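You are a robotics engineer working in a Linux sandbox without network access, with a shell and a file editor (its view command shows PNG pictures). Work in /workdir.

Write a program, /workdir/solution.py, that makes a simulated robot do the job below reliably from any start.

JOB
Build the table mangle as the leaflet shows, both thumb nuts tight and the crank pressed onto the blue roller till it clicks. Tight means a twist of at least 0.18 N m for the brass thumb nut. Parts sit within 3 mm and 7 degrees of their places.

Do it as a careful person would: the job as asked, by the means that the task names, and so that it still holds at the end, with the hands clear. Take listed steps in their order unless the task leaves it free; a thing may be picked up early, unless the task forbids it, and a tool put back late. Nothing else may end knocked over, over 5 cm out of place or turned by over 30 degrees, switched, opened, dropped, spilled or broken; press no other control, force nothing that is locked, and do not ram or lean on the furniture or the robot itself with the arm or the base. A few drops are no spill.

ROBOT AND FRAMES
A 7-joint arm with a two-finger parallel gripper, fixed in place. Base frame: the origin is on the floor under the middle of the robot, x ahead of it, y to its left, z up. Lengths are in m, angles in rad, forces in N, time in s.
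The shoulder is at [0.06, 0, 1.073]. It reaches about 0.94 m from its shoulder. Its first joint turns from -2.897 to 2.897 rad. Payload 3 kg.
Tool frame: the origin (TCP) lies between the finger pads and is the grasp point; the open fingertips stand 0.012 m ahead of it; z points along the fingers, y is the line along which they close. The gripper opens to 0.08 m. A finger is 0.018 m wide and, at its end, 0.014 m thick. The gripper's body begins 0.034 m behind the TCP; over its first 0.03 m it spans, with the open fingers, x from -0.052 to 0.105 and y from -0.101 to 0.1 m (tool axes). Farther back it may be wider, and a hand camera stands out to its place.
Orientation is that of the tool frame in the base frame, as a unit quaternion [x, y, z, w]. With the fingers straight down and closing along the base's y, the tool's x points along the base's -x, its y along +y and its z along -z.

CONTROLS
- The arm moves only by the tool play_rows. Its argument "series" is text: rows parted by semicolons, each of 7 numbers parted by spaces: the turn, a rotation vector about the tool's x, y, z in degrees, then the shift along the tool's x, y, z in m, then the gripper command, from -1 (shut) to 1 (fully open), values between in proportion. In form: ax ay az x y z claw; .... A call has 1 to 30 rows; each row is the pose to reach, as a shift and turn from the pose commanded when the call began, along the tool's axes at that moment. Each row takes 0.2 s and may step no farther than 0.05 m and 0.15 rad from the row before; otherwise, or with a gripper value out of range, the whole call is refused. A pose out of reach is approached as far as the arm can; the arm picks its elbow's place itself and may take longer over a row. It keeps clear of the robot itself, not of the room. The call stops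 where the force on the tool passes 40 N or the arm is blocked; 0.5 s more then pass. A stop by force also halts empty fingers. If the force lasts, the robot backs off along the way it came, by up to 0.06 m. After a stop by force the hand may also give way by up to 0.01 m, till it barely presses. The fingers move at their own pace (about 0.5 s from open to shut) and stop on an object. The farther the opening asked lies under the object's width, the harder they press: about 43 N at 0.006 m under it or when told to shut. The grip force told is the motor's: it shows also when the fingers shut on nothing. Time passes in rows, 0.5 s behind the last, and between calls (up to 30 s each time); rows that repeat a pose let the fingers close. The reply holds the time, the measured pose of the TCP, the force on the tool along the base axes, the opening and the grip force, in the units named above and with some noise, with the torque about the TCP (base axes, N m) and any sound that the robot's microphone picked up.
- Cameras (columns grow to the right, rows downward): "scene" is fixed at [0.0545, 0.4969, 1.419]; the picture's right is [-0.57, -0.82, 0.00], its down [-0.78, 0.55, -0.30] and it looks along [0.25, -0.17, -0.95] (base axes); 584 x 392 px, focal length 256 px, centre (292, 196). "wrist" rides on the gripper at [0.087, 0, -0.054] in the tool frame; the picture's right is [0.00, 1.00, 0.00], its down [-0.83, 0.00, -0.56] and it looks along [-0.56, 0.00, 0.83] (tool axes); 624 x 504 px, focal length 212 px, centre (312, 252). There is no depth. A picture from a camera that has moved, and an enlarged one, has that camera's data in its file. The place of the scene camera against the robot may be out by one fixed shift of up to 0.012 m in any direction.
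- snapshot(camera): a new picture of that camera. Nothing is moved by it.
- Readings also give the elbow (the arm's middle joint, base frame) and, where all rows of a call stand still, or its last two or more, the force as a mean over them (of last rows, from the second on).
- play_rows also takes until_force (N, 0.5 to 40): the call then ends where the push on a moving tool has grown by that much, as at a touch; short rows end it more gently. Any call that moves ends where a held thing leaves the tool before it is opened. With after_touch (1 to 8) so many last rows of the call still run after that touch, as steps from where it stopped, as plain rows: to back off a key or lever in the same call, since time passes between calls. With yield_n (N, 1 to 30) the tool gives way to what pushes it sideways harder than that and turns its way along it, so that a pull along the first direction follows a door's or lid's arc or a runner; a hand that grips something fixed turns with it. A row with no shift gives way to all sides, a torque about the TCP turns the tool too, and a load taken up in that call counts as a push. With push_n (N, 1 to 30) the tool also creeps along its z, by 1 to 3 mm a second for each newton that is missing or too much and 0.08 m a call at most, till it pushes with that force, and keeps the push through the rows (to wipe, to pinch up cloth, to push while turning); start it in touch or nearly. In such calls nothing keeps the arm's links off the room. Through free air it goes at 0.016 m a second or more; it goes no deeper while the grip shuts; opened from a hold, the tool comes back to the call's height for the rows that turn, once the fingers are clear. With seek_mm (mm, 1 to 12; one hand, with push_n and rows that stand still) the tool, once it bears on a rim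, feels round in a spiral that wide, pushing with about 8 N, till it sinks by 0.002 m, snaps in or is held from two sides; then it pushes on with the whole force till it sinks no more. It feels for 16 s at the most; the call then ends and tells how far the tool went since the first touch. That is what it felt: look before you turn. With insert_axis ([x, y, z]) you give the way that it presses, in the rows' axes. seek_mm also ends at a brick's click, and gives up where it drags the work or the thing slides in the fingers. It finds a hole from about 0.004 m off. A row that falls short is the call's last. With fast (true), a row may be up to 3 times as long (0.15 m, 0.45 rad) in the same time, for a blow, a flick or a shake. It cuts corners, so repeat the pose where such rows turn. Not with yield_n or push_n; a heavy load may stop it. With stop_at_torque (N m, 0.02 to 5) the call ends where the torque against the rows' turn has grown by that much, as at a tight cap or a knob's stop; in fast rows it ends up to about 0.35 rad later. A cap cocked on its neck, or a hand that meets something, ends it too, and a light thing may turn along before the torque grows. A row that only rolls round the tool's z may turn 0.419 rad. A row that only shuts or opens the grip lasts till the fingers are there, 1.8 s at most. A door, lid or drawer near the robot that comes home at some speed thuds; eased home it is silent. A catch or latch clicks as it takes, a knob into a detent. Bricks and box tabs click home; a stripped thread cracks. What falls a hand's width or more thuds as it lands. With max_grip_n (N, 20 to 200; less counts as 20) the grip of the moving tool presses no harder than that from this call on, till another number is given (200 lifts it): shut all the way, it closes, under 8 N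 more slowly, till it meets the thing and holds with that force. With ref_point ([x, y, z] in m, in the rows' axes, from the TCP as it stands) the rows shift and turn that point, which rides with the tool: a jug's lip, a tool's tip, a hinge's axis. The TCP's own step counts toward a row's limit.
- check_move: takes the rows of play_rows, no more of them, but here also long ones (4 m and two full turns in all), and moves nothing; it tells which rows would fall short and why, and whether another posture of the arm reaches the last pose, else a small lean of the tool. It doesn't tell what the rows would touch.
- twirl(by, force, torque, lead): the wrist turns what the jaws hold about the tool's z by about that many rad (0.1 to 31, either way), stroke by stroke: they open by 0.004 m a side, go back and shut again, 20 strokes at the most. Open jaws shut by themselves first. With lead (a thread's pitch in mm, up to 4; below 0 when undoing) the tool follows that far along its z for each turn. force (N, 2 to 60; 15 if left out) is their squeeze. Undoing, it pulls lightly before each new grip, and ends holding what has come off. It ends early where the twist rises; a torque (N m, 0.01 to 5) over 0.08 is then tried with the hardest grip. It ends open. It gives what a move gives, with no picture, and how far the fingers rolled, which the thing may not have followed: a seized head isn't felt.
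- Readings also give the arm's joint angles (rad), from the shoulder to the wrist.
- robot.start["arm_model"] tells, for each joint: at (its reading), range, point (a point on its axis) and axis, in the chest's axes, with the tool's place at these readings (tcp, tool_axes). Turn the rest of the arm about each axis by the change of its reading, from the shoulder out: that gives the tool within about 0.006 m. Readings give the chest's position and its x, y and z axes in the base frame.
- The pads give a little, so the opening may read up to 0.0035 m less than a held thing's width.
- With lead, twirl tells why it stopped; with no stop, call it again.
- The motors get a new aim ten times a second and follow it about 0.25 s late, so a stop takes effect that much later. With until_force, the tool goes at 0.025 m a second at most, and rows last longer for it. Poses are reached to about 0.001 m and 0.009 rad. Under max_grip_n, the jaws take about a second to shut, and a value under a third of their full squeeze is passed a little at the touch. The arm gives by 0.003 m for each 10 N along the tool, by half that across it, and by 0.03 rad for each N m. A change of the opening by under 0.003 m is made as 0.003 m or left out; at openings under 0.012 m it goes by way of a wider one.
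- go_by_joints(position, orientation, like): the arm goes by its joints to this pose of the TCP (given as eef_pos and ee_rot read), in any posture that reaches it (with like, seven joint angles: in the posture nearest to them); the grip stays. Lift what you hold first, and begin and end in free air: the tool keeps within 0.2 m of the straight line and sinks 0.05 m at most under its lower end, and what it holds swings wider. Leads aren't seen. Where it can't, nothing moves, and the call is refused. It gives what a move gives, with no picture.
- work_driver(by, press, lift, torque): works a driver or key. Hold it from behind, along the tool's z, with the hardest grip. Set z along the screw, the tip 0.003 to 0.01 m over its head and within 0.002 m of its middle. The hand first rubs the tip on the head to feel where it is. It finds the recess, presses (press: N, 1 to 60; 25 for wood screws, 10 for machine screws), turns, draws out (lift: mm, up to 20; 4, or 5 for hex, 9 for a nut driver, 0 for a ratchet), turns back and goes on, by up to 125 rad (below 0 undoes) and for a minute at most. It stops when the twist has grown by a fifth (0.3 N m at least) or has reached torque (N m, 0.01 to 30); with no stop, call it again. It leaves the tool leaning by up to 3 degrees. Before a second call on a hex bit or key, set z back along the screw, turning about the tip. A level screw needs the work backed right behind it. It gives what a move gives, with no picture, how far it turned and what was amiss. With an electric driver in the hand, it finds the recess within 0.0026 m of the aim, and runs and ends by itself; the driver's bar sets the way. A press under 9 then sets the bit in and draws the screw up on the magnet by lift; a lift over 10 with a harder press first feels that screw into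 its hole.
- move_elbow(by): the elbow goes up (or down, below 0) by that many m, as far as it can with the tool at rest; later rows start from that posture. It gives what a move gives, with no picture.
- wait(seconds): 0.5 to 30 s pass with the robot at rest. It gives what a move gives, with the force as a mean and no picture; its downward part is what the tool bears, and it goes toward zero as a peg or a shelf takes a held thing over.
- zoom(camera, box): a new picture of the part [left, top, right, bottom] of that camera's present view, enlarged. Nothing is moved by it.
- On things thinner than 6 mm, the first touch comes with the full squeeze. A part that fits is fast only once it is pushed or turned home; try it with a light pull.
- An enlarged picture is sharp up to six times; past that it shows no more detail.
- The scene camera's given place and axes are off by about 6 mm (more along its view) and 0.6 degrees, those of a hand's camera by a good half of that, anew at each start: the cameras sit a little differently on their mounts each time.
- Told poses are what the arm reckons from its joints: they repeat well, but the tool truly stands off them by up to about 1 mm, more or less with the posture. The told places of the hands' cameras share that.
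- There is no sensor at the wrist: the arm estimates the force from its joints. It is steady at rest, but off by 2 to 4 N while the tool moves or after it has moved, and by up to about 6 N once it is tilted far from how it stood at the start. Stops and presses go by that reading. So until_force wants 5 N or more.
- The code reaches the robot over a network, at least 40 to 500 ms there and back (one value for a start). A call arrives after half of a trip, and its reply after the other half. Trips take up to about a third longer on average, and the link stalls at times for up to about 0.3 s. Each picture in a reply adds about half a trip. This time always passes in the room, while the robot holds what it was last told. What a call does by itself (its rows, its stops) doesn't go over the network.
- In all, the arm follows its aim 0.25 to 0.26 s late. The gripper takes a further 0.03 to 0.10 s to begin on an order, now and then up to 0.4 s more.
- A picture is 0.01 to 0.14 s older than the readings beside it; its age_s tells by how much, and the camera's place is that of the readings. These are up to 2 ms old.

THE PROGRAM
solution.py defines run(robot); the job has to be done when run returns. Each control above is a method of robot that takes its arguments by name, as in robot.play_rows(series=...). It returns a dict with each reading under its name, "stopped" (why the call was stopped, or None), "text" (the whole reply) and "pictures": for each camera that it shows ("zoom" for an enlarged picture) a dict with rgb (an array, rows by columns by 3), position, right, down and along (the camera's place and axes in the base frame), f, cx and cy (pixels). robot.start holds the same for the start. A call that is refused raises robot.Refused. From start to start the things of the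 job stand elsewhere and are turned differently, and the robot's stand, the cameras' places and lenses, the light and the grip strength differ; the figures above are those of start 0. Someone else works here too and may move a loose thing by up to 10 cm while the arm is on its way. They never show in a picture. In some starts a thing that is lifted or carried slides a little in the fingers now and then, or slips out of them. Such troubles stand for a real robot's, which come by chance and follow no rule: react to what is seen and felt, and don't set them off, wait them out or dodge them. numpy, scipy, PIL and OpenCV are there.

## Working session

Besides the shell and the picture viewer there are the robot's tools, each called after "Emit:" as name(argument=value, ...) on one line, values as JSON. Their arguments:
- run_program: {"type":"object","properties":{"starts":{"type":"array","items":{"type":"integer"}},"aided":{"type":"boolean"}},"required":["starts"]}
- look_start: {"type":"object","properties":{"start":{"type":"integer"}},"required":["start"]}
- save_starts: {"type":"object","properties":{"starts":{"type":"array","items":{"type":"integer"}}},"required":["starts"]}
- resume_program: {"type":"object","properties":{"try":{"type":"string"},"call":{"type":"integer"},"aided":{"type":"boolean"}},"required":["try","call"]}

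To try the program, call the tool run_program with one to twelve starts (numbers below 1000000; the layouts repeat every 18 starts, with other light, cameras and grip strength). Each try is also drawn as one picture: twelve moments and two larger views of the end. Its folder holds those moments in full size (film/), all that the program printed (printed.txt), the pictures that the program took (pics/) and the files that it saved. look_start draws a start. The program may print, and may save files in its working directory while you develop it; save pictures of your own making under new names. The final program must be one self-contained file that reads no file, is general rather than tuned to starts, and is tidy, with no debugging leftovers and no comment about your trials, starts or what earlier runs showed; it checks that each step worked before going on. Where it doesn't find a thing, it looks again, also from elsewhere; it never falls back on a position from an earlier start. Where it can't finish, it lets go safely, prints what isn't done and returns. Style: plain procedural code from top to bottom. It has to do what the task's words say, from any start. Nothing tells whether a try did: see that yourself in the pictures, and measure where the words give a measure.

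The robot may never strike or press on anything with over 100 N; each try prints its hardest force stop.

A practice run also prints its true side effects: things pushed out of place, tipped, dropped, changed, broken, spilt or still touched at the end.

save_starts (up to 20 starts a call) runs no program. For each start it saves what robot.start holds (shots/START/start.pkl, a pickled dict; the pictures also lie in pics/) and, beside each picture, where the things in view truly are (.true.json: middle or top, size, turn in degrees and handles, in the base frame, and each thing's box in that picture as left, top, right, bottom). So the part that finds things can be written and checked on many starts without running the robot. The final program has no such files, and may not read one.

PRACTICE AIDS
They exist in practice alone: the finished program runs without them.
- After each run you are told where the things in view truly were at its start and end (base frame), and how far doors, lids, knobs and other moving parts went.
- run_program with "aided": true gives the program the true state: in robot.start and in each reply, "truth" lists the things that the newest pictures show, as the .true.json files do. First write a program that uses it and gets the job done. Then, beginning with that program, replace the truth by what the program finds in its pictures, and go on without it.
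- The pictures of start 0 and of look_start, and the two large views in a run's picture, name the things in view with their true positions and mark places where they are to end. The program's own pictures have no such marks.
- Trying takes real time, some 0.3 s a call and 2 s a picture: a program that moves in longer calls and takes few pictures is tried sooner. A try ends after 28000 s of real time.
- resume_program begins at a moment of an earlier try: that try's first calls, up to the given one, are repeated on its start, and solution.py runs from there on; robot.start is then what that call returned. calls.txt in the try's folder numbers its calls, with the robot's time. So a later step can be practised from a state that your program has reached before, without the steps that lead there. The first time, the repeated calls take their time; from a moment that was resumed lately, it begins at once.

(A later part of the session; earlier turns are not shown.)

```bash
cd /workdir; cat src/00_head.py src/30_move.py src/60_look.py
```

```text
"""Builds the table mangle step by step, as its leaflet shows."""

from functools import cache
from itertools import chain, product
from types import SimpleNamespace

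import cv2
import numpy as np
from scipy.cluster.vq import kmeans2
from scipy.ndimage import median_filter
from scipy.optimize import least_squares
from scipy.spatial import ConvexHull
from scipy.spatial.transform import Rotation

state = SimpleNamespace()


class Trouble(Exception):
    """A step did not go as it should."""


class Part:
    """A part of the mangle and its pose."""

    def __init__(self, name, T):
        self.name, self.T = name, T

# ---------------------------------------------------------------- moving

FULL_OPENING = 80


def note(reply):
    """Keeps the readings of a reply."""
    state.reply = reply
    state.tool = pose(reply["eef_pos"], Rotation.from_quat(reply["ee_rot"]).as_matrix())
    state.joints = np.array(reply["joint angles"])
    state.width = reply["grip_width"] / MM
    state.force = np.array(reply["ft_force"])
    state.heard += reply["text"].partition("heard:")[2].partition("\n")[0]
    return reply


def line(A, B, step, degrees=7.5):
    """Poses from A (left out) to B, at most step millimetres and so many degrees apart."""
    mm, angle = distance(A, B)
    count = int(np.ceil(max(mm / step, angle / degrees) - 1e-3))
    return [nudge(A, gap(B, A) * k / count) for k in range(1, count + 1)]


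def series(path):
    claw = np.clip(2 * state.opening / FULL_OPENING - 1, -1, 1)
    rows = [inv(state.aim) @ T for T in path]
    return ";".join(" ".join("%.5f" % v for v in (*np.degrees(rotvec(T)), *T[:3, 3], claw)) for T in rows)


def check_hold(reply):
    if state.held and (state.width < min(3, state.held.width / 4) or "left the tool" in reply["text"]):
        state.slipped, state.held = Part(state.held.name, state.tool @ state.held.T), None
        raise Trouble("the %s has slipped out of the fingers" % state.slipped.name)


def play(path, **options):
    """Runs the tool through the poses and tells whether it got to the end."""
    for first in range(0, len(path), 22):
        part = path[first:first + 22]
        reply = note(state.robot.play_rows(series=series(part), **options))
        short = "out of reach" in reply["text"]
        state.aim = state.tool if reply["stopped"] or short or "push_n" in options else part[-1]
        check_hold(reply)
        if reply["stopped"] or short:
            return False
    return True


def move(*goals, step=45):
    """Goes through free air in straight lines."""
    path = []
    for goal in goals:
        path += line(path[-1] if path else state.aim, goal, step)
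    follow(path)


def follow(path):
    if not play(path + path[-1:]):
        raise Trouble("a move was cut short: %s" % (state.reply["stopped"] or "out of reach"))
    mm, degrees = distance(state.tool, state.aim)
    if mm > 2 or degrees > 0.8:
        state.aim = state.tool


def ease_to(goal):
    """Brings the tool's reading right to a place close by, making up for the arm's friction."""
    for _ in range(4):
        miss = (goal - state.tool)[:3, 3]
        if np.linalg.norm(miss) > 0.25 * MM:
            move(pose(miss) @ state.aim)


def set_opening(mm, **options):
    state.opening = mm
    play([state.aim], **options)


def at_height(T, z):
    return pose([T[0, 3], T[1, 3], z], T[:3, :3])


def crossings(start, goal):
    """The two straight ways between two poses, turning about the vertical one way and the other; the shorter first."""
    spin = (heading(goal[:, 1]) - heading(start[:, 1]) + 180) % 360 - 180
    for spin in spin, spin - np.copysign(360, spin):
        unspun = goal @ pose(R=goal[:3, :3].T) @ turn(Z, -spin) @ pose(R=goal[:3, :3])
        mm, degrees = distance(start, unspun)
        count = int(np.ceil(max(mm / 45, np.hypot(spin, degrees) / 7.8, 1)))
        steps = [(nudge(start, gap(unspun, start) * t), t * spin) for t in np.arange(1, count + 1) / count]
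        yield [nudge(T, np.r_[0, 0, 0, 0, 0, np.radians(angle)]) for T, angle in steps]


def wrenched():
    """Whether the hand is turned out of its pose, as by a long part that has caught with its end."""
    return distance(state.tool, state.aim)[1] > 1.4


def creep(goal, way, force, stride):
    """Goes slowly along a way to a pose till the push grows by so much, making up for the arm's own errors
    after each stride. Gives the millimetres that were left."""
    total = (goal - state.aim)[:3, 3] @ way / MM
    stops = [total, *np.linspace(total - min(5, total), 0, 1 + int(np.ceil((total - 5) / stride)))]
    if stride > total:
        stops = [total, 0]
    bias = np.zeros(3)
    for first, last in zip(stops, stops[1:]):
        start, end = (pose(-way * back * MM) @ goal for back in (first, last))
        if not play(line(pose(bias) @ start, pose(bias) @ end, 4), until_force=force):
            state.aim = pose(bias + way * ((state.tool - start)[:3, 3] @ way)) @ start
            break
        if wrenched():
            break
        miss = (end - state.tool)[:3, 3]
        bias = np.clip(bias + 0.6 * (miss - way * (miss @ way)), -2 * MM, 2 * MM)
    left = (goal - state.tool)[:3, 3] @ way / MM
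    log('feel %.1f left %.1f F' % (total, left), state.force.round(1), state.reply['stopped'] and state.reply['stopped'][:40], g6(inv(state.frame) @ state.tool, inv(state.frame) @ goal))  # dev
    return left


def feel(goal, way, force, stride=12):
    """Creeps to a pose. The force reading wavers, so a stop on the way counts only where it comes again."""
    left = np.inf
    for _ in range(3):
        before, left = left, creep(goal, way, force, stride)
        if left < 2 or before - left < 1.5 or wrenched():
            break
    return left

# ---------------------------------------------------------------- looking

def pointing_down(yaw, tilt=0):
    """Fingers down, the camera's side toward the heading yaw; a tilt above zero lifts the camera's side."""
    return turn(Z, yaw) @ turn(X, 180) @ turn(Y, tilt)


def extent(name, T):
    return apply(T, SHAPES[name]["box"])


def some_points(part):
    skin = SHAPES[part.name]["skin"]
    return apply(part.T, skin[::1 + len(skin) // 40])


def in_sight(points, tool, but=None):
    """The share of the points that nothing hides from the hand's camera."""
    eye = (tool @ CAMERA)[:3, 3]
    hidden = np.zeros(len(points), bool)
    for shape, T in standing(but):
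        if shape is not HOLDERS:
            hidden |= hidden_by(shape, apply(inv(T), points), apply(inv(T), eye))
    return 1 - hidden.mean()


def look_at(spot, radius, part=None, unlike=None, needed=True):
    """Two pictures of a spot's surroundings, from two places a little apart that show most of the part there.
    Unlike is a view from whose side they are not to be taken. Unless they are needed, there may be none."""
    points = spot + box((-radius, radius), (-radius, radius), (-8, 12)) * MM
    targets = some_points(part) if part else spot + box((-8, 8), (-8, 8), (6,)) * MM
    options = []
    for height in np.array([0, 45, 110]) + max(140, 1.6 * radius):
        for slant in 22, 40:
            for yaw in range(0, 360, 30):
                eye = pose(spot) @ turn(Z, yaw) @ shift(height * np.tan(np.radians(slant)), 0, height)
                if unlike is None or unit(unlike.camera[:2, 3] - spot[:2]) @ eye[:2, 0] < 0.2:
                    pair = [eye @ shift(y=side * 0.28 * height) @ pointing_down(0) @ pose(-CAMERA[:3, 3]) for side in ENDS]
                    options.append(SimpleNamespace(cost=height + 3 * slant, pair=pair))
    joints, margins = elbow_up([option.pair for option in options])
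    for option, q, margin in zip(options, joints[::2], margins.reshape(-1, 2).min(1)):
        option.cost += 25 * abs(q[6] - state.joints[6]) + 400 * max(0, 0.22 - margin) if margin > 0.08 else np.inf
    best, least = None, np.inf
    for option in sorted(options, key=lambda option: option.cost):
        if option.cost >= least:
            break
        cost = option.cost + 300 * sum(1 - in_sight(targets, tool, part) for tool in option.pair)
        if cost < least and all(free_room(tool) > 22 and room_above(tool) > 10 for tool in option.pair):
            best, least = option, cost
    if best is None and needed:
        raise Trouble("there is no clear view of a part")
    views = []
    for tool in sorted(best.pair if best else [], key=lambda tool: distance(tool, state.aim)[0]):
        travel(tool)
        views.append(photo(points, 0))
    return views


def find_frame():
    """Looks down on the bench till the frame shows, then measures it and the camera's mount from three sides."""
    bench = bench_heading(state.robot.start["pictures"])
    for aside, out in (0, 440), (18, 390), (-18, 390), (0, 480), (40, 310), (-40, 310):
        above = pose(state.shoulder) @ turn(Z, bench + aside) @ shift(out, 0, 50) @ pointing_down(180, out / 20 - 12)
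        glide(above)
        view = photo(apply(above, box((-900, 900), (-900, 900), (100,)) * MM))
        guesses = [T for _, T in search(ROUGH_FRAME, frame_guesses(view), view, 4, 50, 6)]
        if not guesses:
            continue
        rough, share, _ = best_fit(FRAME, guesses, [view], trust(30, (0.3, 0.3, 8)), (14, 12, 10, 8, 6, 6))
        log('overview', bench, aside, share)  # dev
        if share > 0.6 and measure_frame(pose(rough[:3, 3]) @ turn(Z, heading(rough[:, 0]))):
            state.board, view.camera = state.frame, view.told @ state.mount
            return find_leaflet(view)
    raise Trouble("the mangle's frame was not found")


def measure_frame(rough):
    facing = heading(state.shoulder - rough[:3, 3])
    front = heading(-rough[:, 1])
    front += 180 * (np.cos(np.radians(front - facing)) < 0)
    frame_views, pad_views = [], []
    for side in 0, -70, 70:
        tool = pose(rough[:3, 3]) @ turn(Z, front) @ shift(15, 1.6 * side, 290) @ pointing_down(side)
        if not in_reach(tool):
            return False
        glide(tool)
        frame_views.append(photo(apply(rough, FRAME["corners"]), 8 if side else 22))
        if side:
            set_opening(70 if side < 0 else 30)
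            pad_views.append(photo(apply(state.tool, hand_shapes(round(state.width))[0]["corners"]), 8))
            state.opening = FULL_OPENING
        else:
            guesses = [raised(rough, z) @ shift(y=-9) @ turn(Z, half + yaw) @ shift(y=9)
                       for z in range(-36, 37, 9) for half in (0, 180) for yaw in range(-6, 7, 2)]
            guesses = [T for _, T in search(ROUGH_FRAME, guesses, frame_views[0], 2, 30, 4)]
            rough, share, _ = best_fit(FRAME, guesses, frame_views, trust(20, (1, 1, 5)), (6, 4, 3, 2, 1.5))
            if share < 0.6:
                return False
    state.frame = rough
    return calibrate(frame_views, pad_views) > 0.5


def find_leaflet(view):
    """Measures where the leaflet stands, for the hand to keep clear of it; looks again from elsewhere if need be."""
    guesses = [state.board @ shift(x, y, -BOARD_HEIGHT) @ turn(Z, yaw)
               for x in range(-140, 221, 40) for y in range(70, 211, 20) for yaw in range(-24, 25, 3)]
    for aside in 0, -130, 130, 0:
        found = [T for _, T in search(LEAFLET, guesses, view, 4, 16, 40)] or guesses[:1]
        T, share, _ = best_fit(LEAFLET, found, [view], trust((30, 30, 0.3), (0.1, 0.1, 8)), (14, 12, 10, 8, 6, 6),
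                               [(FRAME, state.frame)])
        log('leaflet %.2f' % share, g6(T, state.frame), on_board(T[:3, 3]))  # dev
        if share > 0.7:
            state.leaflet = [(LEAFLET_STAND, T)]
            return
        glide(state.board @ shift(aside, -120, 330) @ pointing_down(-90, 10))
        view = photo(apply(state.board, box((-400, 450), (0, 300), (0, 260)) * MM))
    raise Trouble("the leaflet, which the hand has to keep clear of, was not found")


def survey_views(aside):
    """Three overlapping pictures of the whole board from above; the camera stands aside by so many millimetres."""
    views = []
    for x in sorted((-270, 30, 320), reverse=bool(on_board(state.tool[:3, 3])[0] > 30)):
        tools = [state.board @ shift(x * inward + aside, y, 360) @ pointing_down(-90, tilt) @ pose(-CAMERA[:3, 3])
                 for inward, y, tilt in ((1, -160, 20), (1, -170, 10), (0.85, -190, 0), (0.7, -220, 0))]
        travel(next((tool for tool in tools if in_reach(tool)), tools[-1]))
        views.append(photo(apply(state.board, box((x - 225, x + 225), (-335, 110), (0,)) * MM), 0))
        views[-1].odd = standing_out(views[-1])
    return views
```

```bash
cd /workdir; for s in 72 77 82 83; do echo == $s; grep -n -E "TROUBLE|=====|END|WENT IN|CENTRE" runs/036_start$s/log.txt | cut -c1-170; done
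```

```text
== 72
6:[12] ===== 0 gutter
81:[93] ===== 1 brass bearing
95:[119] ===== 2 brass bearing
109:[145] ===== 3 plain roller
124:[179] ===== 4 blue roller
140:[213] ===== 5 black bearing
155:[243] ===== 6 black bearing
171:[273] ===== 7 spring
206:[319] TROUBLE the spring did not go in
230:[351] TROUBLE the spring did not go in
262:[403] ===== 8 spring
278:[430] ===== 9 top bar
294:[463] ===== 10 thumb nut
312:[507] ===== 11 thumb nut
342:[560] ===== 12 crank
361:[596] ===== 13 feed shelf
392:[695] END [] cpu 202 t 1433.7
== 77
6:[12] ===== 0 gutter
83:[76] TROUBLE the gutter met something in front of its place
92:[85] TROUBLE the gutter met something in front of its place
112:[124] ===== 1 brass bearing
126:[151] ===== 2 brass bearing
140:[178] ===== 3 plain roller
155:[210] ===== 4 blue roller
170:[242] ===== 5 black bearing
190:[271] TROUBLE the jaws did not close on the part as they should
227:[302] ===== 6 black bearing
249:[319] TROUBLE the black bearing has slipped out of the fingers
281:[340] TROUBLE the black bearing is no longer where it was
320:[365] TROUBLE the hand has no room to put the black bearing in as it holds it
325:[367] TROUBLE the hand has no room to put the black bearing in as it holds it
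359:[392] TROUBLE the hand has no room to put the black bearing in as it holds it
364:[394] TROUBLE the hand has no room to put the black bearing in as it holds it
408:[430] ===== 7 spring
426:[443] TROUBLE the spring has slipped out of the fingers
512:[489] CENTRE spring -1.0 [ 0.  -0.1  0.9 -0.1  0.4  0.2]
521:[497] ===== 8 spring
539:[509] TROUBLE the jaws did not close on the part as they should
657:[561] TROUBLE no spring was found
821:[629] TROUBLE no spring was found
925:[670] TROUBLE no spring was found
1014:[715] TROUBLE the spring has slipped out of the fingers
1091:[769] ===== 9 top bar
1132:[803] ===== 10 thumb nut
1177:[841] ===== 11 thumb nut
1227:[884] ===== 12 crank
1272:[920] ===== 13 feed shelf
1316:[959] CENTRE blue roller [ 1.61  0.43 -0.98]
1381:[1037] END ['the spring may not sit in its place'] cpu 777 t 2480.7
== 82
6:[12] ===== 0 gutter
85:[80] TROUBLE the gutter met something in front of its place
95:[92] TROUBLE the gutter met something in front of its place
115:[132] ===== 1 brass bearing
129:[158] ===== 2 brass bearing
142:[183] ===== 3 plain roller
157:[216] ===== 4 blue roller
172:[249] ===== 5 black bearing
178:[259] TROUBLE the black bearing is no longer where it was
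217:[314] ===== 6 black bearing
243:[360] ===== 7 spring
259:[392] CENTRE spring 1.2 [-0.1 -0.2  1.1  0.1 -0.1  0. ]
263:[400] ===== 8 spring
279:[424] WENT IN spring 1 [-0. -1.  0.] tool x [-0.   1.  -0.3]
283:[437] CENTRE spring -1.1 [-0.1  0.4  1.6 -0.2  0.2  0.2]
287:[449] CENTRE spring -1.1 [-0.8  0.2  0.9  0.1  0.3 -0. ]
291:[461] CENTRE spring -0.6 [-1.3  0.2  0.6  0.4  0.6  0.3]
294:[467] ===== 9 top bar
310:[501] ===== 10 thumb nut
329:[544] ===== 11 thumb nut
348:[582] ===== 12 crank
368:[619] ===== 13 feed shelf
385:[656] CENTRE blue roller [ 1.64  0.34 -0.84]
404:[730] END ['the spring may not sit in its place'] cpu 239 t 1614.6
== 83
6:[12] ===== 0 gutter
83:[94] ===== 1 brass bearing
93:[106] TROUBLE the brass bearing has slipped out of the fingers
121:[128] TROUBLE the hand has no room to put the brass bearing in as it holds it
126:[132] TROUBLE the hand has no room to put the brass bearing in as it holds it
144:[166] ===== 2 brass bearing
169:[209] ===== 3 plain roller
187:[245] ===== 4 blue roller
202:[278] ===== 5 black bearing
217:[308] ===== 6 black bearing
243:[353] ===== 7 spring
284:[410] TROUBLE the spring did not go in
318:[458] TROUBLE the spring did not go in
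340:[500] CENTRE spring 0.7 [ 0.7  0.   0.9  0.2 -0.1 -0.4]
344:[508] ===== 8 spring
409:[559] CENTRE spring -0.6 [ 0.1 -0.2  0.8 -0.2 -0.4 -0.1]
425:[572] CENTRE spring -1.0 [-0.   0.5  1.  -0.2 -0.2  0.2]
440:[584] CENTRE spring -0.6 [-0.6  0.   1.1 -0.1  0.1  0.2]
447:[590] ===== 9 top bar
487:[623] ===== 10 thumb nut
531:[660] ===== 11 thumb nut
578:[700] ===== 12 crank
620:[732] WENT IN crank 1 [ 0. -1. -0.] tool x [-0.9 -0.   0.4]
633:[742] ===== 13 feed shelf
719:[837] END [] cpu 296 t 2064.5
```

```bash
cd /workdir; cat dev/devlib.py; cat dev/lg.sh; cat dev/kins.sh
```

```text
# ---- dev helpers
import json, os, time
np.set_printoptions(precision=2, suppress=True, linewidth=190)
TRUTH = []; CP = None
NAME = {'mangle gutter':'gutter','drive roller':'blue roller','coil spring':'spring','mangle top bar':'top bar','brass thumb nut':'thumb nut','black roller crank':'crank'}
def g6(A, B): d = gap(A, B); return np.r_[d[:3] / MM, np.degrees(d[3:])].round(1)
def log(*a):
    with open('log.txt', 'a') as f: print('[%d]' % getattr(state, 'calls', 0), *a, file=f)
def show(view, shape, T, back=0):
    im = view.rgb[:, :, ::-1].copy()
    if shape is not None:
        for p in edge_points(SHAPES[shape] if isinstance(shape, str) else shape, T, view, view.screens)[1]:
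            cv2.circle(im, tuple(int(round(x * 8)) for x in p - .5), 7, (0, 255, 0), -1, cv2.LINE_AA, 3)
    cv2.imwrite('s%03d.jpg' % (state.calls - back), im)
def keep_view(v, name, **extra):
    cv2.imwrite(name + '.png', v.rgb[:, :, ::-1])
    json.dump(dict(position=v.told[:3,3].tolist(), right=v.told[:3,0].tolist(), down=v.told[:3,1].tolist(), along=v.told[:3,2].tolist(), f=v.f, cx=v.centre[0], cy=v.centre[1], width=state.width, **extra), open(name + '.json', 'w'))
def keep_views(views, name):
    for i, v in enumerate(views): keep_view(v, '%s%03d_%d' % (name, state.calls, i))
    checkpoint(quiet=True)
def checkpoint(quiet=False):
    import pickle
    d = {k: getattr(state, k) for k in ('mount','frame','aim','opening','focal','arm','shoulder','grey','calls','way_back','faults','surveys','unfound','joints','failed','leaflet','board') if hasattr(state, k)}
    d.update(built=[(p.name, p.T) for p in state.built], loose=[(p.name, p.T) for p in state.loose], held=state.held, truth=TRUTH, slipped=state.slipped and (state.slipped.name, state.slipped.T))
    pickle.dump(d, open('cp%03d.pkl' % state.calls, 'wb'))
    if not quiet: log('CHECKPOINT cpu %.0f' % time.process_time())
def nearest_truth(p, name=None):
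    ts = [t for t in TRUTH if t['call'] >= state.calls - 2 and t['n'] in SHAPES and name in (None, t['n'])]
    return min(ts, key=lambda t: np.linalg.norm(t['centre'] - p)) if ts else None
def seen_log(best, score, spot, views):
    p = centre_of(best) if best else spot; t = nearest_truth(p)
    log('match', best and best.name, '%.2f' % score, on_board(p).round(), best and 'lean %.0f' % lean_of(best.name, best.T), t and 'truth %s T%d %s' % (t['n'], t['tilt'], ((p - t['centre']) / MM).round(1)))
    show(views[1], best and best.name, best and best.T)
    if not best or score < .7 or (t and t['n'] != best.name): keep_views(views, 'close')
def built_log(part, step, rel, share, views, T, frame):
    t = nearest_truth(centre_of(part), part.name); o = offset_of(rel, step); F = [u for u in TRUTH if 'frame' in u['n']]
    tr = ''
    if t and F:
        R = state.frame[:3, :3]; tr = 'truth %s T%d' % ((((np.array(t['centre']) - F[0]['centre']) @ R) / MM + [0, -9, 79] - apply(step.place, middle_of(part.name)) / MM).round(1), t['tilt'])
    log('SITS %s %.2f' % (part.name, share), o[0].round(1), '%.1f' % o[1], tr, 'frame', g6(inv(state.frame) @ frame @ step.place, step.place)[:3]); show(views[1], part.name, T)
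    if share < .6: keep_views(views, 'sits')
class Spy:
    def __init__(s, r): s.r = r; s.start = r.start; s.Refused = r.Refused; state.calls = 0; s.eat(r.start)
    def eat(s, rep):
        for t in rep.get('truth') or []:
            n = NAME.get(t['name'], t['name'])
            TRUTH[:] = [u for u in TRUTH if not (u['n'] == n and (n not in SMALL or np.linalg.norm(np.subtract(u['centre'], t['centre'])) < .01))] + [dict(t, n=n, call=state.calls)]
        return rep
    def __getattr__(s, n):
        def f(**k):
            state.calls += 1; rep = s.eat(getattr(s.r, n)(**k))
            with open('replies.txt', 'a') as g: print(state.calls, n, {a: b for a, b in k.items() if a != 'series'}, rep['text'].replace('\n', ' | ') if n != 'zoom' else '', file=g)
            if n != 'zoom':
                tail = rep['text'].split('chest axes')[-1].partition('\n')[2].replace('\n', ' | ')
                tail = ' | '.join(t for t in tail.split(' | ') if not t.startswith('stops so far'))
                if tail and n != 'twirl' and not ('until_force' in k and tail.startswith('stopped in row') and 'grown' in tail and 'heard' not in tail): log('   TEXT', tail[:200])
            return rep
        return f
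def resume(robot):
    import pickle, base64
    d = pickle.loads(base64.b64decode(CP))
    vars(state).update(robot=robot, heard='', unfound=None, slipped=None, failed=[]); note(robot.start)
    TRUTH[:] = d.pop('truth', TRUTH); d.pop('joints', None)
    for k, v in d.items(): setattr(state, k, [Part(*p) for p in v] if k in ('built', 'loose') else v and Part(*v) if k == 'slipped' else v)
def report():
    log('END', state.faults, 'cpu %.0f' % time.process_time(), 't', state.reply['t'])
#!/bin/sh
# usage: lg.sh rundir first last : log lines of calls first..last without the noise
awk -v a=${2:-0} -v b=${3:-99999} '{n=substr($1,2)+0} n>=a&&n<=b' /workdir/runs/$1/log.txt | grep -v "^\[[0-9]*\]    \(still\|brass\|black\|spring\|thumb\|crank\|gutter\|plain\|blue\|top\|feed\)\|CHECKPOINT\|TEXT stops so far: [0-9]*, the hardest at [0-9]* N$\|TEXT stopped in row [0-9]*: the force on the tool changed" | sed 's/stopped in row .*tool  /STOP /' | cut -c1-${4:-170}
#!/bin/sh
# usage: kins.sh out seed drops layouts...
export OMP_NUM_THREADS=1 OPENBLAS_NUM_THREADS=1; out=$1; seed=$2; drops=$3; shift 3; cd /workdir
echo "$@" | tr ' ' '\n' | xargs -P 2 -I{} python dev/kin.py {} $seed $drops > $out 2>&1
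```

```bash
cd /workdir; sh dev/lg.sh 036_start77 55 124; echo; sh dev/lg.sh 036_start82 60 132
```

```text
[56] match spring 0.86 [-170.  -62.   12.] lean 0 truth spring T0 [ 0.9 -0.3 -0.3]
[56] survey done; missing []
[60] match gutter 0.91 [ 109. -219.    6.] lean 4 truth gutter T0 [ 0.6 -2.2 -1.6]
[60] grip gutter [-39.  26.  17.] [0. 1. 0.] tilt 0 17
[62] hover fit 0.86 [ 0.1  1.1  1.2 -0.4  0.3 -0.1]
[64] feel 30.0 left 0.1 F [1.8 0.6 1.8] None [ 0.2  0.1  0.1 -0.1  0.1  0.1]
[65] gripped w 2.4 of 3.0 F [1.7 0.5 1.7] [ 0.1 -0.2  0.1 -0.   0.2  0.1]
[66] in hand 0.72/0.79 w 2.4 [ 0.4 -0.4  0.6  0.2 -0.  -0. ] [ 2.5 -0.2  3.3 -0.   0.3 -0. ]
[67] seat room 3.0
[70] in hand 0.75/0.75 w 2.4 [0.  0.  0.  0.1 0.1 0.1] [-1.9  0.1  0.2  0.5  0.4 -0. ]
[71] frame here 0.86 [ 0.1  0.3 -0.3 -0.1  0.  -0. ]
[75] feel 75.0 left 56.4 F [ 1.1 -2.4 -0.6] STOP [  0.4 -56.4  -0.1   0.    0.1  -0.1]
[76] feel 56.4 left 56.2 F [ 0.1 -1.3 -2. ] STOP [ -0.1 -56.2  -0.4  -0.2  -0.   -0.6]
[76] TROUBLE the gutter met something in front of its place
[77] seat room 3.1
[79] in hand 0.72/0.76 w 2.4 [-0.   0.   0.   0.1 -0.   0. ] [-1.7  0.2  0.2  0.4  0.2 -0.2]
[80] frame here 0.86 [ 0.3  0.3 -0.1 -0.   0.  -0. ]
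[84] feel 75.0 left 56.2 F [-0.6 -3.   0.2] STOP [  0.1 -56.2  -0.6  -0.3   0.2  -0.3]
[85] feel 56.2 left 55.9 F [ 0.1 -3.8 -0.1] STOP [ -0.1 -55.9  -0.6  -0.    0.1  -0.4]
[85] TROUBLE the gutter met something in front of its place
[86] put down gutter [  84.89 -224.84   18.37] tilt 0 lean 1
[88] feel 20.0 left 1.0 F [-1.3 -2.3  3.8] None [ 0.4  1.   1.  -0.1 -0.1 -0.3]
[92] whole frame 0.84 [-0.  -0.2  0.2  0.   0.   0. ]
[96] match gutter 0.92 [  42. -208.    8.] lean 0 truth gutter T0 [ 0.5 -0.8 -0.3]
[96] grip gutter [-39.  26.  17.] [0. 1. 0.] tilt 0 17
[98] hover fit 0.76 [ 0.5 -0.  -0.6 -0.5  0.1  0.2]
[100] feel 30.0 left -0.0 F [ 3.  -1.3  1. ] None [ 0.4  1.1 -0.   0.2 -0.2 -0.1]
[101] gripped w 2.4 of 3.0 F [ 3.1 -1.3  1.1] [ 1.   0.5 -0.  -0.  -0.3 -0.1]
[102] in hand 0.73/0.78 w 2.4 [ 0.4 -0.  -0.  -0.1 -0.1 -0.3] [ 0.7 -0.1  0.  -0.7 -0.4 -0.1]
[103] seat room 2.2
[105] in hand 0.67/0.71 w 2.4 [ 0.  0. -0. -0. -0.  0.] [-1.4 -0.1  1.1  0.5  0.3  0.1]
[106] frame here 0.84 [ 0.1  0.4 -0.1 -0.   0.  -0. ]
[114] feel 75.0 left -0.2 F [ 0.1 -1.   0.7] None [ 0.2  0.2 -0.7  0.2 -0.1  0.1]
[115] frame here 0.82 [-0.2 -0.1  0.2 -0.   0.  -0. ]
[118] feel 25.8 left -0.1 F [ 0.9 -0.4 -0.3] None [-0.1  0.5 -0.1  0.2 -0.1  0.1]
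[124] SITS gutter 0.85 [ 0.   0.7 -0.1] 0.9 truth [-0.8  0.2  1. ] T0 frame [-0.3 -0.2 -0. ]
[124] ===== 1 brass bearing

[63] match gutter 0.89 [ 164. -233.    8.] lean 0 truth gutter T0 [-1.1 -0.7 -0.5]
[63] grip gutter [47.  0. 20.] [0. 1. 0.] tilt 8 69.4
[65] hover fit 0.83 [ 1.   0.1 -0.2  0.  -0.1  0.4]
[67] feel 30.0 left -0.2 F [ 0.1 -0.5  1.3] None [-0.2  0.2 -0.2 -0.2  0.1 -0.1]
[68] gripped w 55.4 of 55.4 F [ 0.  -0.3  1.4] [-0.2  0.2 -0.2 -0.   0.2 -0.1]
[69] in hand 0.73/0.81 w 55.4 [ 0.5  0.1 -0.4  0.   0.3 -0.2] [-1.9  0.1 -1.2  0.1 -0.5 -0.4]
[70] seat room 5.7
[72] in hand 0.73/0.88 w 55.4 [ 0.   0.  -0.  -0.   0.1  0.1] [-2.4  0.  -0.2 -0.1 -2.5 -0.1]
[72] seat room 4.5
[74] in hand 0.87/0.88 w 55.4 [ 0.  0.  0. -0. -0. -0.] [ 0.2  0.1 -0.1 -0.1  0.1 -0. ]
[75] frame here 0.69 [-0.3  0.4 -0.4 -0.1 -0.1 -0.1]
[79] feel 75.0 left 55.5 F [-2.8 -0.9 -0.7] STOP [ -0.3 -55.5  -0.4  -0.1   0.1   0.3]
[80] feel 55.5 left 55.4 F [-3.7 -1.   0. ] STOP [ -0.2 -55.4  -0.3  -0.1   0.1   0.3]
[80] TROUBLE the gutter met something in front of its place
[83] whole frame 0.85 [-0.   0.1 -0.1 -0.1  0.   0. ]
[83] seat room 4.5
[86] in hand 0.88/0.85 w 55.4 [ 0.  0.  0. -0.  0. -0.] [ 0.1  0.   0.1 -0.1  0.2 -0.1]
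[87] frame here 0.74 [-0.1  0.4 -0.2 -0.1 -0.1 -0.1]
[91] feel 75.0 left 55.3 F [-1.9  1.1  0.2] STOP [ -0.1 -55.3   0.1  -0.3  -0.    0.3]
[92] feel 55.3 left 55.2 F [-0.8  0.1 -0.8] STOP [ -0.1 -55.2  -0.1  -0.   -0.3  -0.3]
[92] TROUBLE the gutter met something in front of its place
[93] put down gutter [ -37.18 -198.45   21.31] tilt 10 lean 0
[95] feel 20.0 left 0.9 F [-0.6  0.2  0.8] None [ 0.1  0.1  0.9 -0.1 -0.3  0.2]
[100] whole frame 0.84 [-0.3  0.1 -0.2 -0.1 -0.  -0.1]
[104] match gutter 0.95 [   8. -210.    7.] lean 0 truth gutter T0 [-0.4 -0.6 -0.7]
[104] grip gutter [47.  0. 20.] [0. 1. 0.] tilt 8 69.4
[106] hover fit 0.87 [ 0.5 -0.1 -0.1  0.3  0.2  0. ]
[108] feel 30.0 left -0.0 F [-1.6  0.6  0.1] None [-0.1  0.  -0.   0.1 -0.1 -0. ]
[109] gripped w 55.4 of 55.4 F [-1.7  0.9 -0.4] [-0.2  0.1  0.2  0.2 -0.2 -0. ]
[110] in hand 0.78/0.81 w 55.4 [ 0.1 -0.  -0.3  0.   0.1  0. ] [ 0.1  0.  -1.   0.1 -0.3 -0.1]
[111] seat room 5.9
[113] in hand 0.86/0.91 w 55.4 [ 0.   0.1  0.  -0.   0.   0.1] [-2.8 -0.   0.3  0.2 -1.5  0. ]
[114] frame here 0.77 [-0.2  0.6 -0.1 -0.1 -0.1 -0.1]
[122] feel 75.0 left -0.6 F [-1.8  0.7 -2.2] None [-0.5  0.6  0.6  0.1 -0.   0.1]
[123] frame here 0.85 [-0.4  0.6  0.4 -0.1 -0.1 -0.2]
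[126] feel 25.9 left -0.3 F [-2.8  0.7  1.2] None [-0.  -0.1 -0.3  0.2  0.1  0.3]
[132] SITS gutter 0.93 [0.5 0.2 0.3] 1.2 truth [-0.2 -0.5  1. ] T0 frame [-0.4  0.6 -0.3]
[132] ===== 1 brass bearing
```

```bash
cd /workdir; sh dev/lg.sh 036_start83 93 166; echo; sh dev/lg.sh 036_start83 508 530;  echo; sh dev/lg.sh 036_start77 302 430
```

```text
[94] SITS gutter 0.84 [-1.   0.3 -0.2] 1.3 truth [-0.7 -1.2  1. ] T0 frame [-0.2  0.1 -0.3]
[94] ===== 1 brass bearing
[95] elbow 0.015 [-0.64  0.57 -0.33  1.92  0.27  0.7   1.48] [-0.6 -0.3  0.1 -0.   0.1 -0.2]
[99] match brass bearing 0.92 [-255. -160.    7.] lean 0 truth brass bearing T0 [-1.2 -0.3 -0. ]
[99] grip brass bearing [0 0 7] [1. 0. 0.] tilt 15 31
[101] hover fit 0.93 [-0.1  0.5  0.8  0.9 -0.1  0.3]
[103] feel 30.0 left 0.2 F [-0.5 -1.1  0.6] None [ 0.1  0.2  0.2 -0.1 -0.2 -0.2]
[104] gripped w 22.7 of 23.0 F [-0.7 -1.1  0.4] [ 0.1 -0.2  0.3 -0.   0.2 -0.2]
[105] in hand 0.82/0.84 w 22.7 [ 0.   0.   0.1 -0.1  0.  -0. ] [-0.2  0.1  0.3 -0.2  0.3 -0. ]
[106]    TEXT stopped in row 5: the held thing left the tool; the commanded pose is now the measured one
[106] TROUBLE the brass bearing has slipped out of the fingers
[112] frame in survey 0.81 [ 0.3 -0.2 -0.9  0.   0.1 -0. ]
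[112] survey, large done; missing ['brass bearing']
[112] spot [-244. -171.    8.] len 37 area 1315 [] ['brass bearing']
[116] match brass bearing 0.89 [-241. -170.    8.] lean 0 truth brass bearing T0 [-1.5  0.   0.5]
[116] survey done; missing []
[120] match brass bearing 0.89 [-241. -170.    8.] lean 0 truth brass bearing T0 [-1.3 -0.1  0.2]
[120] grip brass bearing [ 0 -3  7] [1. 0. 0.] tilt -30 37
[123] hover fit 0.96 [0.1 0.3 0.2 0.1 0.3 0.2]
[125] feel 30.0 left -0.0 F [-0.8 -1.2  0.1] None [ 0.2 -0.  -0.  -0.1 -0.1  0. ]
[126] gripped w 22.7 of 23.0 F [-1.1 -1.3  0.1] [-0.2 -0.2  0.1 -0.1  0.1  0. ]
[127] in hand 0.91/0.91 w 22.7 [ 0.3  0.3 -0.5 -0.7 -0.2 -1.5] [ 0.3  0.3 -0.6 -0.5 -0.5 -1.1]
[128] seat room -1.0
[128] TROUBLE the hand has no room to put the brass bearing in as it holds it
[129] elbow 0.021 [-0.77  0.55  0.37  2.15 -0.27  1.03 -3.01] [ 0.1 -0.1 -0.1 -0.1  0.1  0. ]
[132] whole frame 0.81 [-0.1 -0.1 -0.4 -0.1  0.  -0. ]
[132] seat room -1.0
[132] TROUBLE the hand has no room to put the brass bearing in as it holds it
[132] put down brass bearing [  12.31 -150.24   15.56] tilt -30 lean 0
[135] feel 20.0 left 0.2 F [-0.8 -0.3 -0.4] None [-0.3 -0.1  0.2 -0.2  0.1 -0.3]
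[139] whole frame 0.83 [-0.2  0.1 -0.4 -0.1  0.  -0. ]
[143] match brass bearing 0.92 [  10. -151.    8.] lean 0 truth brass bearing T0 [-1.4  0.3  1. ]
[143] grip brass bearing [0 3 7] [1. 0. 0.] tilt 10 37
[145] hover fit 0.94 [ 0.5 -0.  -0.4  0.4 -0.6  0.1]
[147] feel 30.0 left -0.5 F [-0.7 -0.4  0.1] None [-0.  -0.2 -0.5  0.3  0.2 -0.2]
[148] gripped w 22.7 of 23.0 F [-0.7 -0.4 -0.1] [-0.1  0.3 -0.3  0.1 -0.3 -0.1]
[149] in hand 0.93/0.94 w 22.7 [ 0.1 -0.1  0.1 -0.1 -0.  -0.1] [-0.2 -0.   0.3 -0.2 -0.3 -0.1]
[150] seat room 6.5
[154] in hand 0.81/0.92 w 22.7 [ 0.2  0.1  0.3  0.  -0.1  0. ] [-0.9 -0.1  1.1  0.3 -2.8  0.4]
[155] frame here 0.87 [-0.2  0.7  0.4 -0.  -0.  -0. ]
[160] feel 47.3 left 0.4 F [-0.6  0.2  0.6] None [ 0.2 -0.1  0.4 -0.1 -0.  -0.1]
[166] SITS brass bearing 0.90 [ 0.2 -0.1 -0.3] 0.6 truth [-0.5  0.5 -0.9] T0 frame [-0.1  0.3 -0.1]
[166] ===== 2 brass bearing

[508] SITS spring 0.50 [ 0.1 -0.7 -0. ] 2.3 truth [ 1.7 -3.1 -1. ] T5 frame [0.1 0.5 0.1]
[508] ===== 8 spring
[512] match spring 0.76 [-332. -298.   -1.] lean 88 truth spring T90 [-0.8 -0.3 -0.8]
[512] grip spring [ 0  0 18] [0. 1. 0.] tilt 46 31.6
[514] hover fit 0.87 [ 0.3  0.2 -0.  -1.  -1.   0.4]
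[516]    TEXT stops so far: 1, the hardest at 40 N | stopped in row 8: the force on the tool passed its limit at 40 N (the readings are from after the stop); the commande
[516] feel 30.0 left 0.4 F [-3.8  2.5  0.4] STOP [-0.5 -0.3  0.4 -0.2 -0.2 -0.1]
[518] gripped w 15.7 of 17.6 F [-4.1  1.6  0. ] [ 0.2  0.3  1.4  0.   0.2 -0.1]
[519] in hand 0.86/0.89 w 15.7 [-0.2 -0.2  0.1 -0.2  0.3  0.2] [ 0.3 -0.2 -0.2  0.3 -1.3 -0.2]
[520] put down spring [ -42.47 -242.23   20.42] tilt -34 lean 9
[523] feel 20.0 left 0.7 F [-1.9  0.5  3. ] None [-0.8 -0.2  0.7 -0.3 -0.2 -0. ]
[529] match spring 0.78 [ -48. -242.   12.] lean 0 truth spring T0 [-0.6  0.4 -0.5]
[529] grip spring [ 0  0 18] [0. 1. 0.] tilt 15 31.6

[302] SITS black bearing 0.91 [ 0.7 -0.7 -1. ] 4.3 truth [ 1. -1.  0.] T4 frame [-0.   0.4  0.6]
[302] ===== 6 black bearing
[306] SITS blue roller 0.90 [-1.3  0.2 -1. ] 0.1 truth [-1.1  0.2 -0. ] T90 frame [0.1 0.1 0.1]
[310] match black bearing 0.94 [-217. -296.    7.] lean 29 truth black bearing T27 [ 1.  -0.1  0.4]
[310] grip black bearing [0 0 7] [1. 0. 0.] tilt -0 37
[312] hover fit 0.97 [-1.4 -0.8  0.  -1.   1.7  0.1]
[314] feel 30.0 left 0.2 F [ 1.3 -0.8  3.9] None [-0.4 -0.1  0.2 -0.1 -0.2 -0.3]
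[315] gripped w 23.2 of 23.0 F [-0.5 -4.1  1.6] [-1.3 -1.6 -0.1 -0.5 -0.1 -0.3]
[316] in hand 0.67/0.96 w 23.2 [ 0.5 -0.2  0.  -0.6 -0.7  1.9] [ 0.4  0.8  0.7 -5.6  0.6  1.2]
[317] put down black bearing [-110.46 -240.22   18.72] tilt 0 lean 6
[319]    TEXT stops so far: 1, the hardest at 40 N | stopped in row 19: the held thing left the tool; the commanded pose is now the measured one
[319] TROUBLE the black bearing has slipped out of the fingers
[322] elbow 0.012 [ 1.3   0.63 -0.47  1.49  0.3   1.09  0.25] [ 0.3  0.8 -0.4 -0.2 -0.1  0. ]
[324] SITS blue roller 0.91 [-0.3  0.4 -0.9] 0.3 truth [-1.1  0.2 -0. ] T90 frame [-0.2 -0.2  0. ]
[330] frame in survey 0.84 [-0.1  0.1 -0.5 -0.  -0.   0.1]
[330] survey, large done; missing ['black bearing']
[330] spot [-126. -245.    8.] len 39 area 1743 [] ['black bearing']
[334] match black bearing 0.94 [-123. -245.   12.] lean 0 truth black bearing T0 [ 0.5 -0.3  0.5]
[334] survey done; missing []
[338] match black bearing 0.94 [-123. -245.   12.] lean 0 truth black bearing T0 [ 0.7 -0.3  0.2]
[338] grip black bearing [ 0.  0. 28.] [1. 0. 0.] tilt 10 23
[340] hover fit 0.00 [-0.2 -0.3 -0.   0.  -0.   0. ]
[340] TROUBLE the black bearing is no longer where it was
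[344] SITS blue roller 0.90 [-0.2  0.4 -0.8] 0.4 truth [-1.1  0.2 -0. ] T90 frame [-0.2 -0.3  0. ]
[350] frame in survey 0.87 [ 0.2  0.2  0.1  0.  -0.  -0. ]
[350] survey, large done; missing ['black bearing']
[350] spot [ -95. -174.    8.] len 37 area 1317 [] ['black bearing']
[354] match black bearing 0.94 [ -97. -174.   12.] lean 0 truth black bearing T0 [ 0.7 -0.7 -0.4]
[354] survey done; missing []
[358] match black bearing 0.98 [ -97. -174.   12.] lean 0 truth black bearing T0 [ 0.5 -0.7  0. ]
[358] grip black bearing [ 0.  0. 28.] [1. 0. 0.] tilt 10 23
[360] hover fit 0.98 [-0.2 -0.2  0.2  0.1  0.3  0.1]
[362] feel 30.0 left -0.3 F [ 1.  -1.   1.3] None [ 0.1  0.1 -0.3  0.   0.1 -0.1]
[363] gripped w 8.2 of 9.0 F [ 0.5 -1.5  3.8] [ 0.2  0.1  0.5  0.1  0.  -0.1]
[364] in hand 0.25/0.37 w 8.2 [ 0.1  0.   0.  -0.  -0.   0.1] [ 9.1  0.2 -7.3 -1.2 -6.1  1. ]
[364] in hand 0.25/0.53 w 8.2 [ 0.1  0.   0.  -0.  -0.   0.1] [22.3  0.3 -7.6  0.2 47.8  0.3]
[365] seat room -1.0
[365] TROUBLE the hand has no room to put the black bearing in as it holds it
[367] whole frame 0.82 [0.  0.  0.1 0.  0.  0. ]
[367] seat room -1.0
[367] TROUBLE the hand has no room to put the black bearing in as it holds it
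[367] put down black bearing [   7.96 -149.18   26.99] tilt -36 lean 2
[369]    TEXT stops so far: 1, the hardest at 40 N | stopped in row 5: the force on the tool changed by as much as was asked; the commanded pose now lies on the row's lin
[369] feel 20.0 left 3.9 F [ 0.6 -1.4 -0.4] STOP [-0.   0.9  3.9 -0.2  0.  -0.1]
[370]    TEXT stops so far: 1, the hardest at 40 N | stopped in row 1: the force on the tool changed by as much as was asked; the commanded pose now lies on the row's lin
[370] feel 3.9 left 3.8 F [-0.9 -1.6 -0.3] STOP [-0.4  0.9  3.8 -0.4  0.1 -0.1]
[374] whole frame 0.79 [-0.  -0.1 -0.  -0.  -0.   0.1]
[378] SITS blue roller 0.91 [-0.4  0.6 -0.9] 0.2 truth [-1.1  0.2 -0. ] T90 frame [-0.2 -0.1  0. ]
[382] match black bearing 0.91 [ -16. -143.   12.] lean 0 truth black bearing T0 [ 0.4 -0.4  0. ]
[382] grip black bearing [ 0.  0. 28.] [1. 0. 0.] tilt 10 23
[384] hover fit 0.98 [ 0.1 -0.1  0.2 -0.2 -0.   0.1]
[386] feel 30.0 left -0.4 F [ 1.4 -1.1  1.6] None [-0.3  0.3 -0.4 -0.1  0.1 -0.1]
[387] gripped w 8.2 of 9.0 F [ 0.9 -1.2  1.9] [ 0.2  0.4  0.2  0.   0.2 -0.1]
[388] in hand 0.44/0.83 w 8.2 [-0.3 -0.2 -0.3  0.5  0.1 -1.7] [-1.5 -1.  -0.4  2.8 -2.2 -5.3]
[389] seat room 1.8
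[392] in hand 0.51/0.89 w 7.8 [-0.  -0.2 -0.  -0.1  0.  -0.2] [ 0.  -0.   1.9  1.5  2.  -4.5]
[392] seat room 0.2
[392] TROUBLE the hand has no room to put the black bearing in as it holds it
[394] whole frame 0.82 [-0.1  0.2  0.2  0.   0.   0. ]
[394] seat room 0.2
[394] TROUBLE the hand has no room to put the black bearing in as it holds it
[394] put down black bearing [ -21.03 -150.31   29.98] tilt 10 lean 2
[396] feel 20.0 left -0.4 F [ 0.4  0.  -0.2] None [ 0.2  0.6 -0.4  0.  -0.2  0. ]
[400] whole frame 0.86 [-0.   0.3  0.3  0.1 -0.   0.1]
[404] SITS blue roller 0.93 [-0.2  0.5 -1. ] 0.2 truth [-1.1  0.2 -0. ] T90 frame [-0.2 -0.1  0.1]
[408] match black bearing 0.97 [ -20. -150.   12.] lean 0 truth black bearing T0 [-0.  -0.4  0.4]
[408] grip black bearing [ 0.  0. 28.] [1. 0. 0.] tilt 10 23
[410] hover fit 0.97 [ 0.   0.2  0.2  0.1  0.1 -0.2]
[412] feel 30.0 left -0.4 F [ 0.  -1.8  2.4] None [ 0.1  0.6 -0.4  0.   0.  -0.1]
[413] gripped w 7.9 of 9.0 F [-0.1 -1.9  2.4] [ 0.5  0.3 -0.3  0.   0.  -0.1]
[414] in hand 0.88/0.89 w 7.9 [-0.   0.1  0.4 -0.1 -0.2  0. ] [-0.5  0.1  0.9 -0.2  0.4  0.1]
[415] seat room 3.5
[418] in hand 0.89/0.90 w 7.9 [-0. -0. -0. -0.  0. -0.] [-0.4 -0.   0.4  0.   0.3 -0.1]
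[419] frame here 0.92 [-0.1 -0.3  0.4 -0.  -0.1 -0. ]
[424] feel 50.1 left 1.0 F [-0.4 -1.1  2.6] None [ 0.3 -0.   1.  -0.1  0.   0.1]
[430] SITS black bearing 0.95 [-0.6 -0.7 -0.5] 3.9 truth [-0.3 -0.7 -0. ] T4 frame [0.2 0.1 0.4]
[430] ===== 7 spring
```

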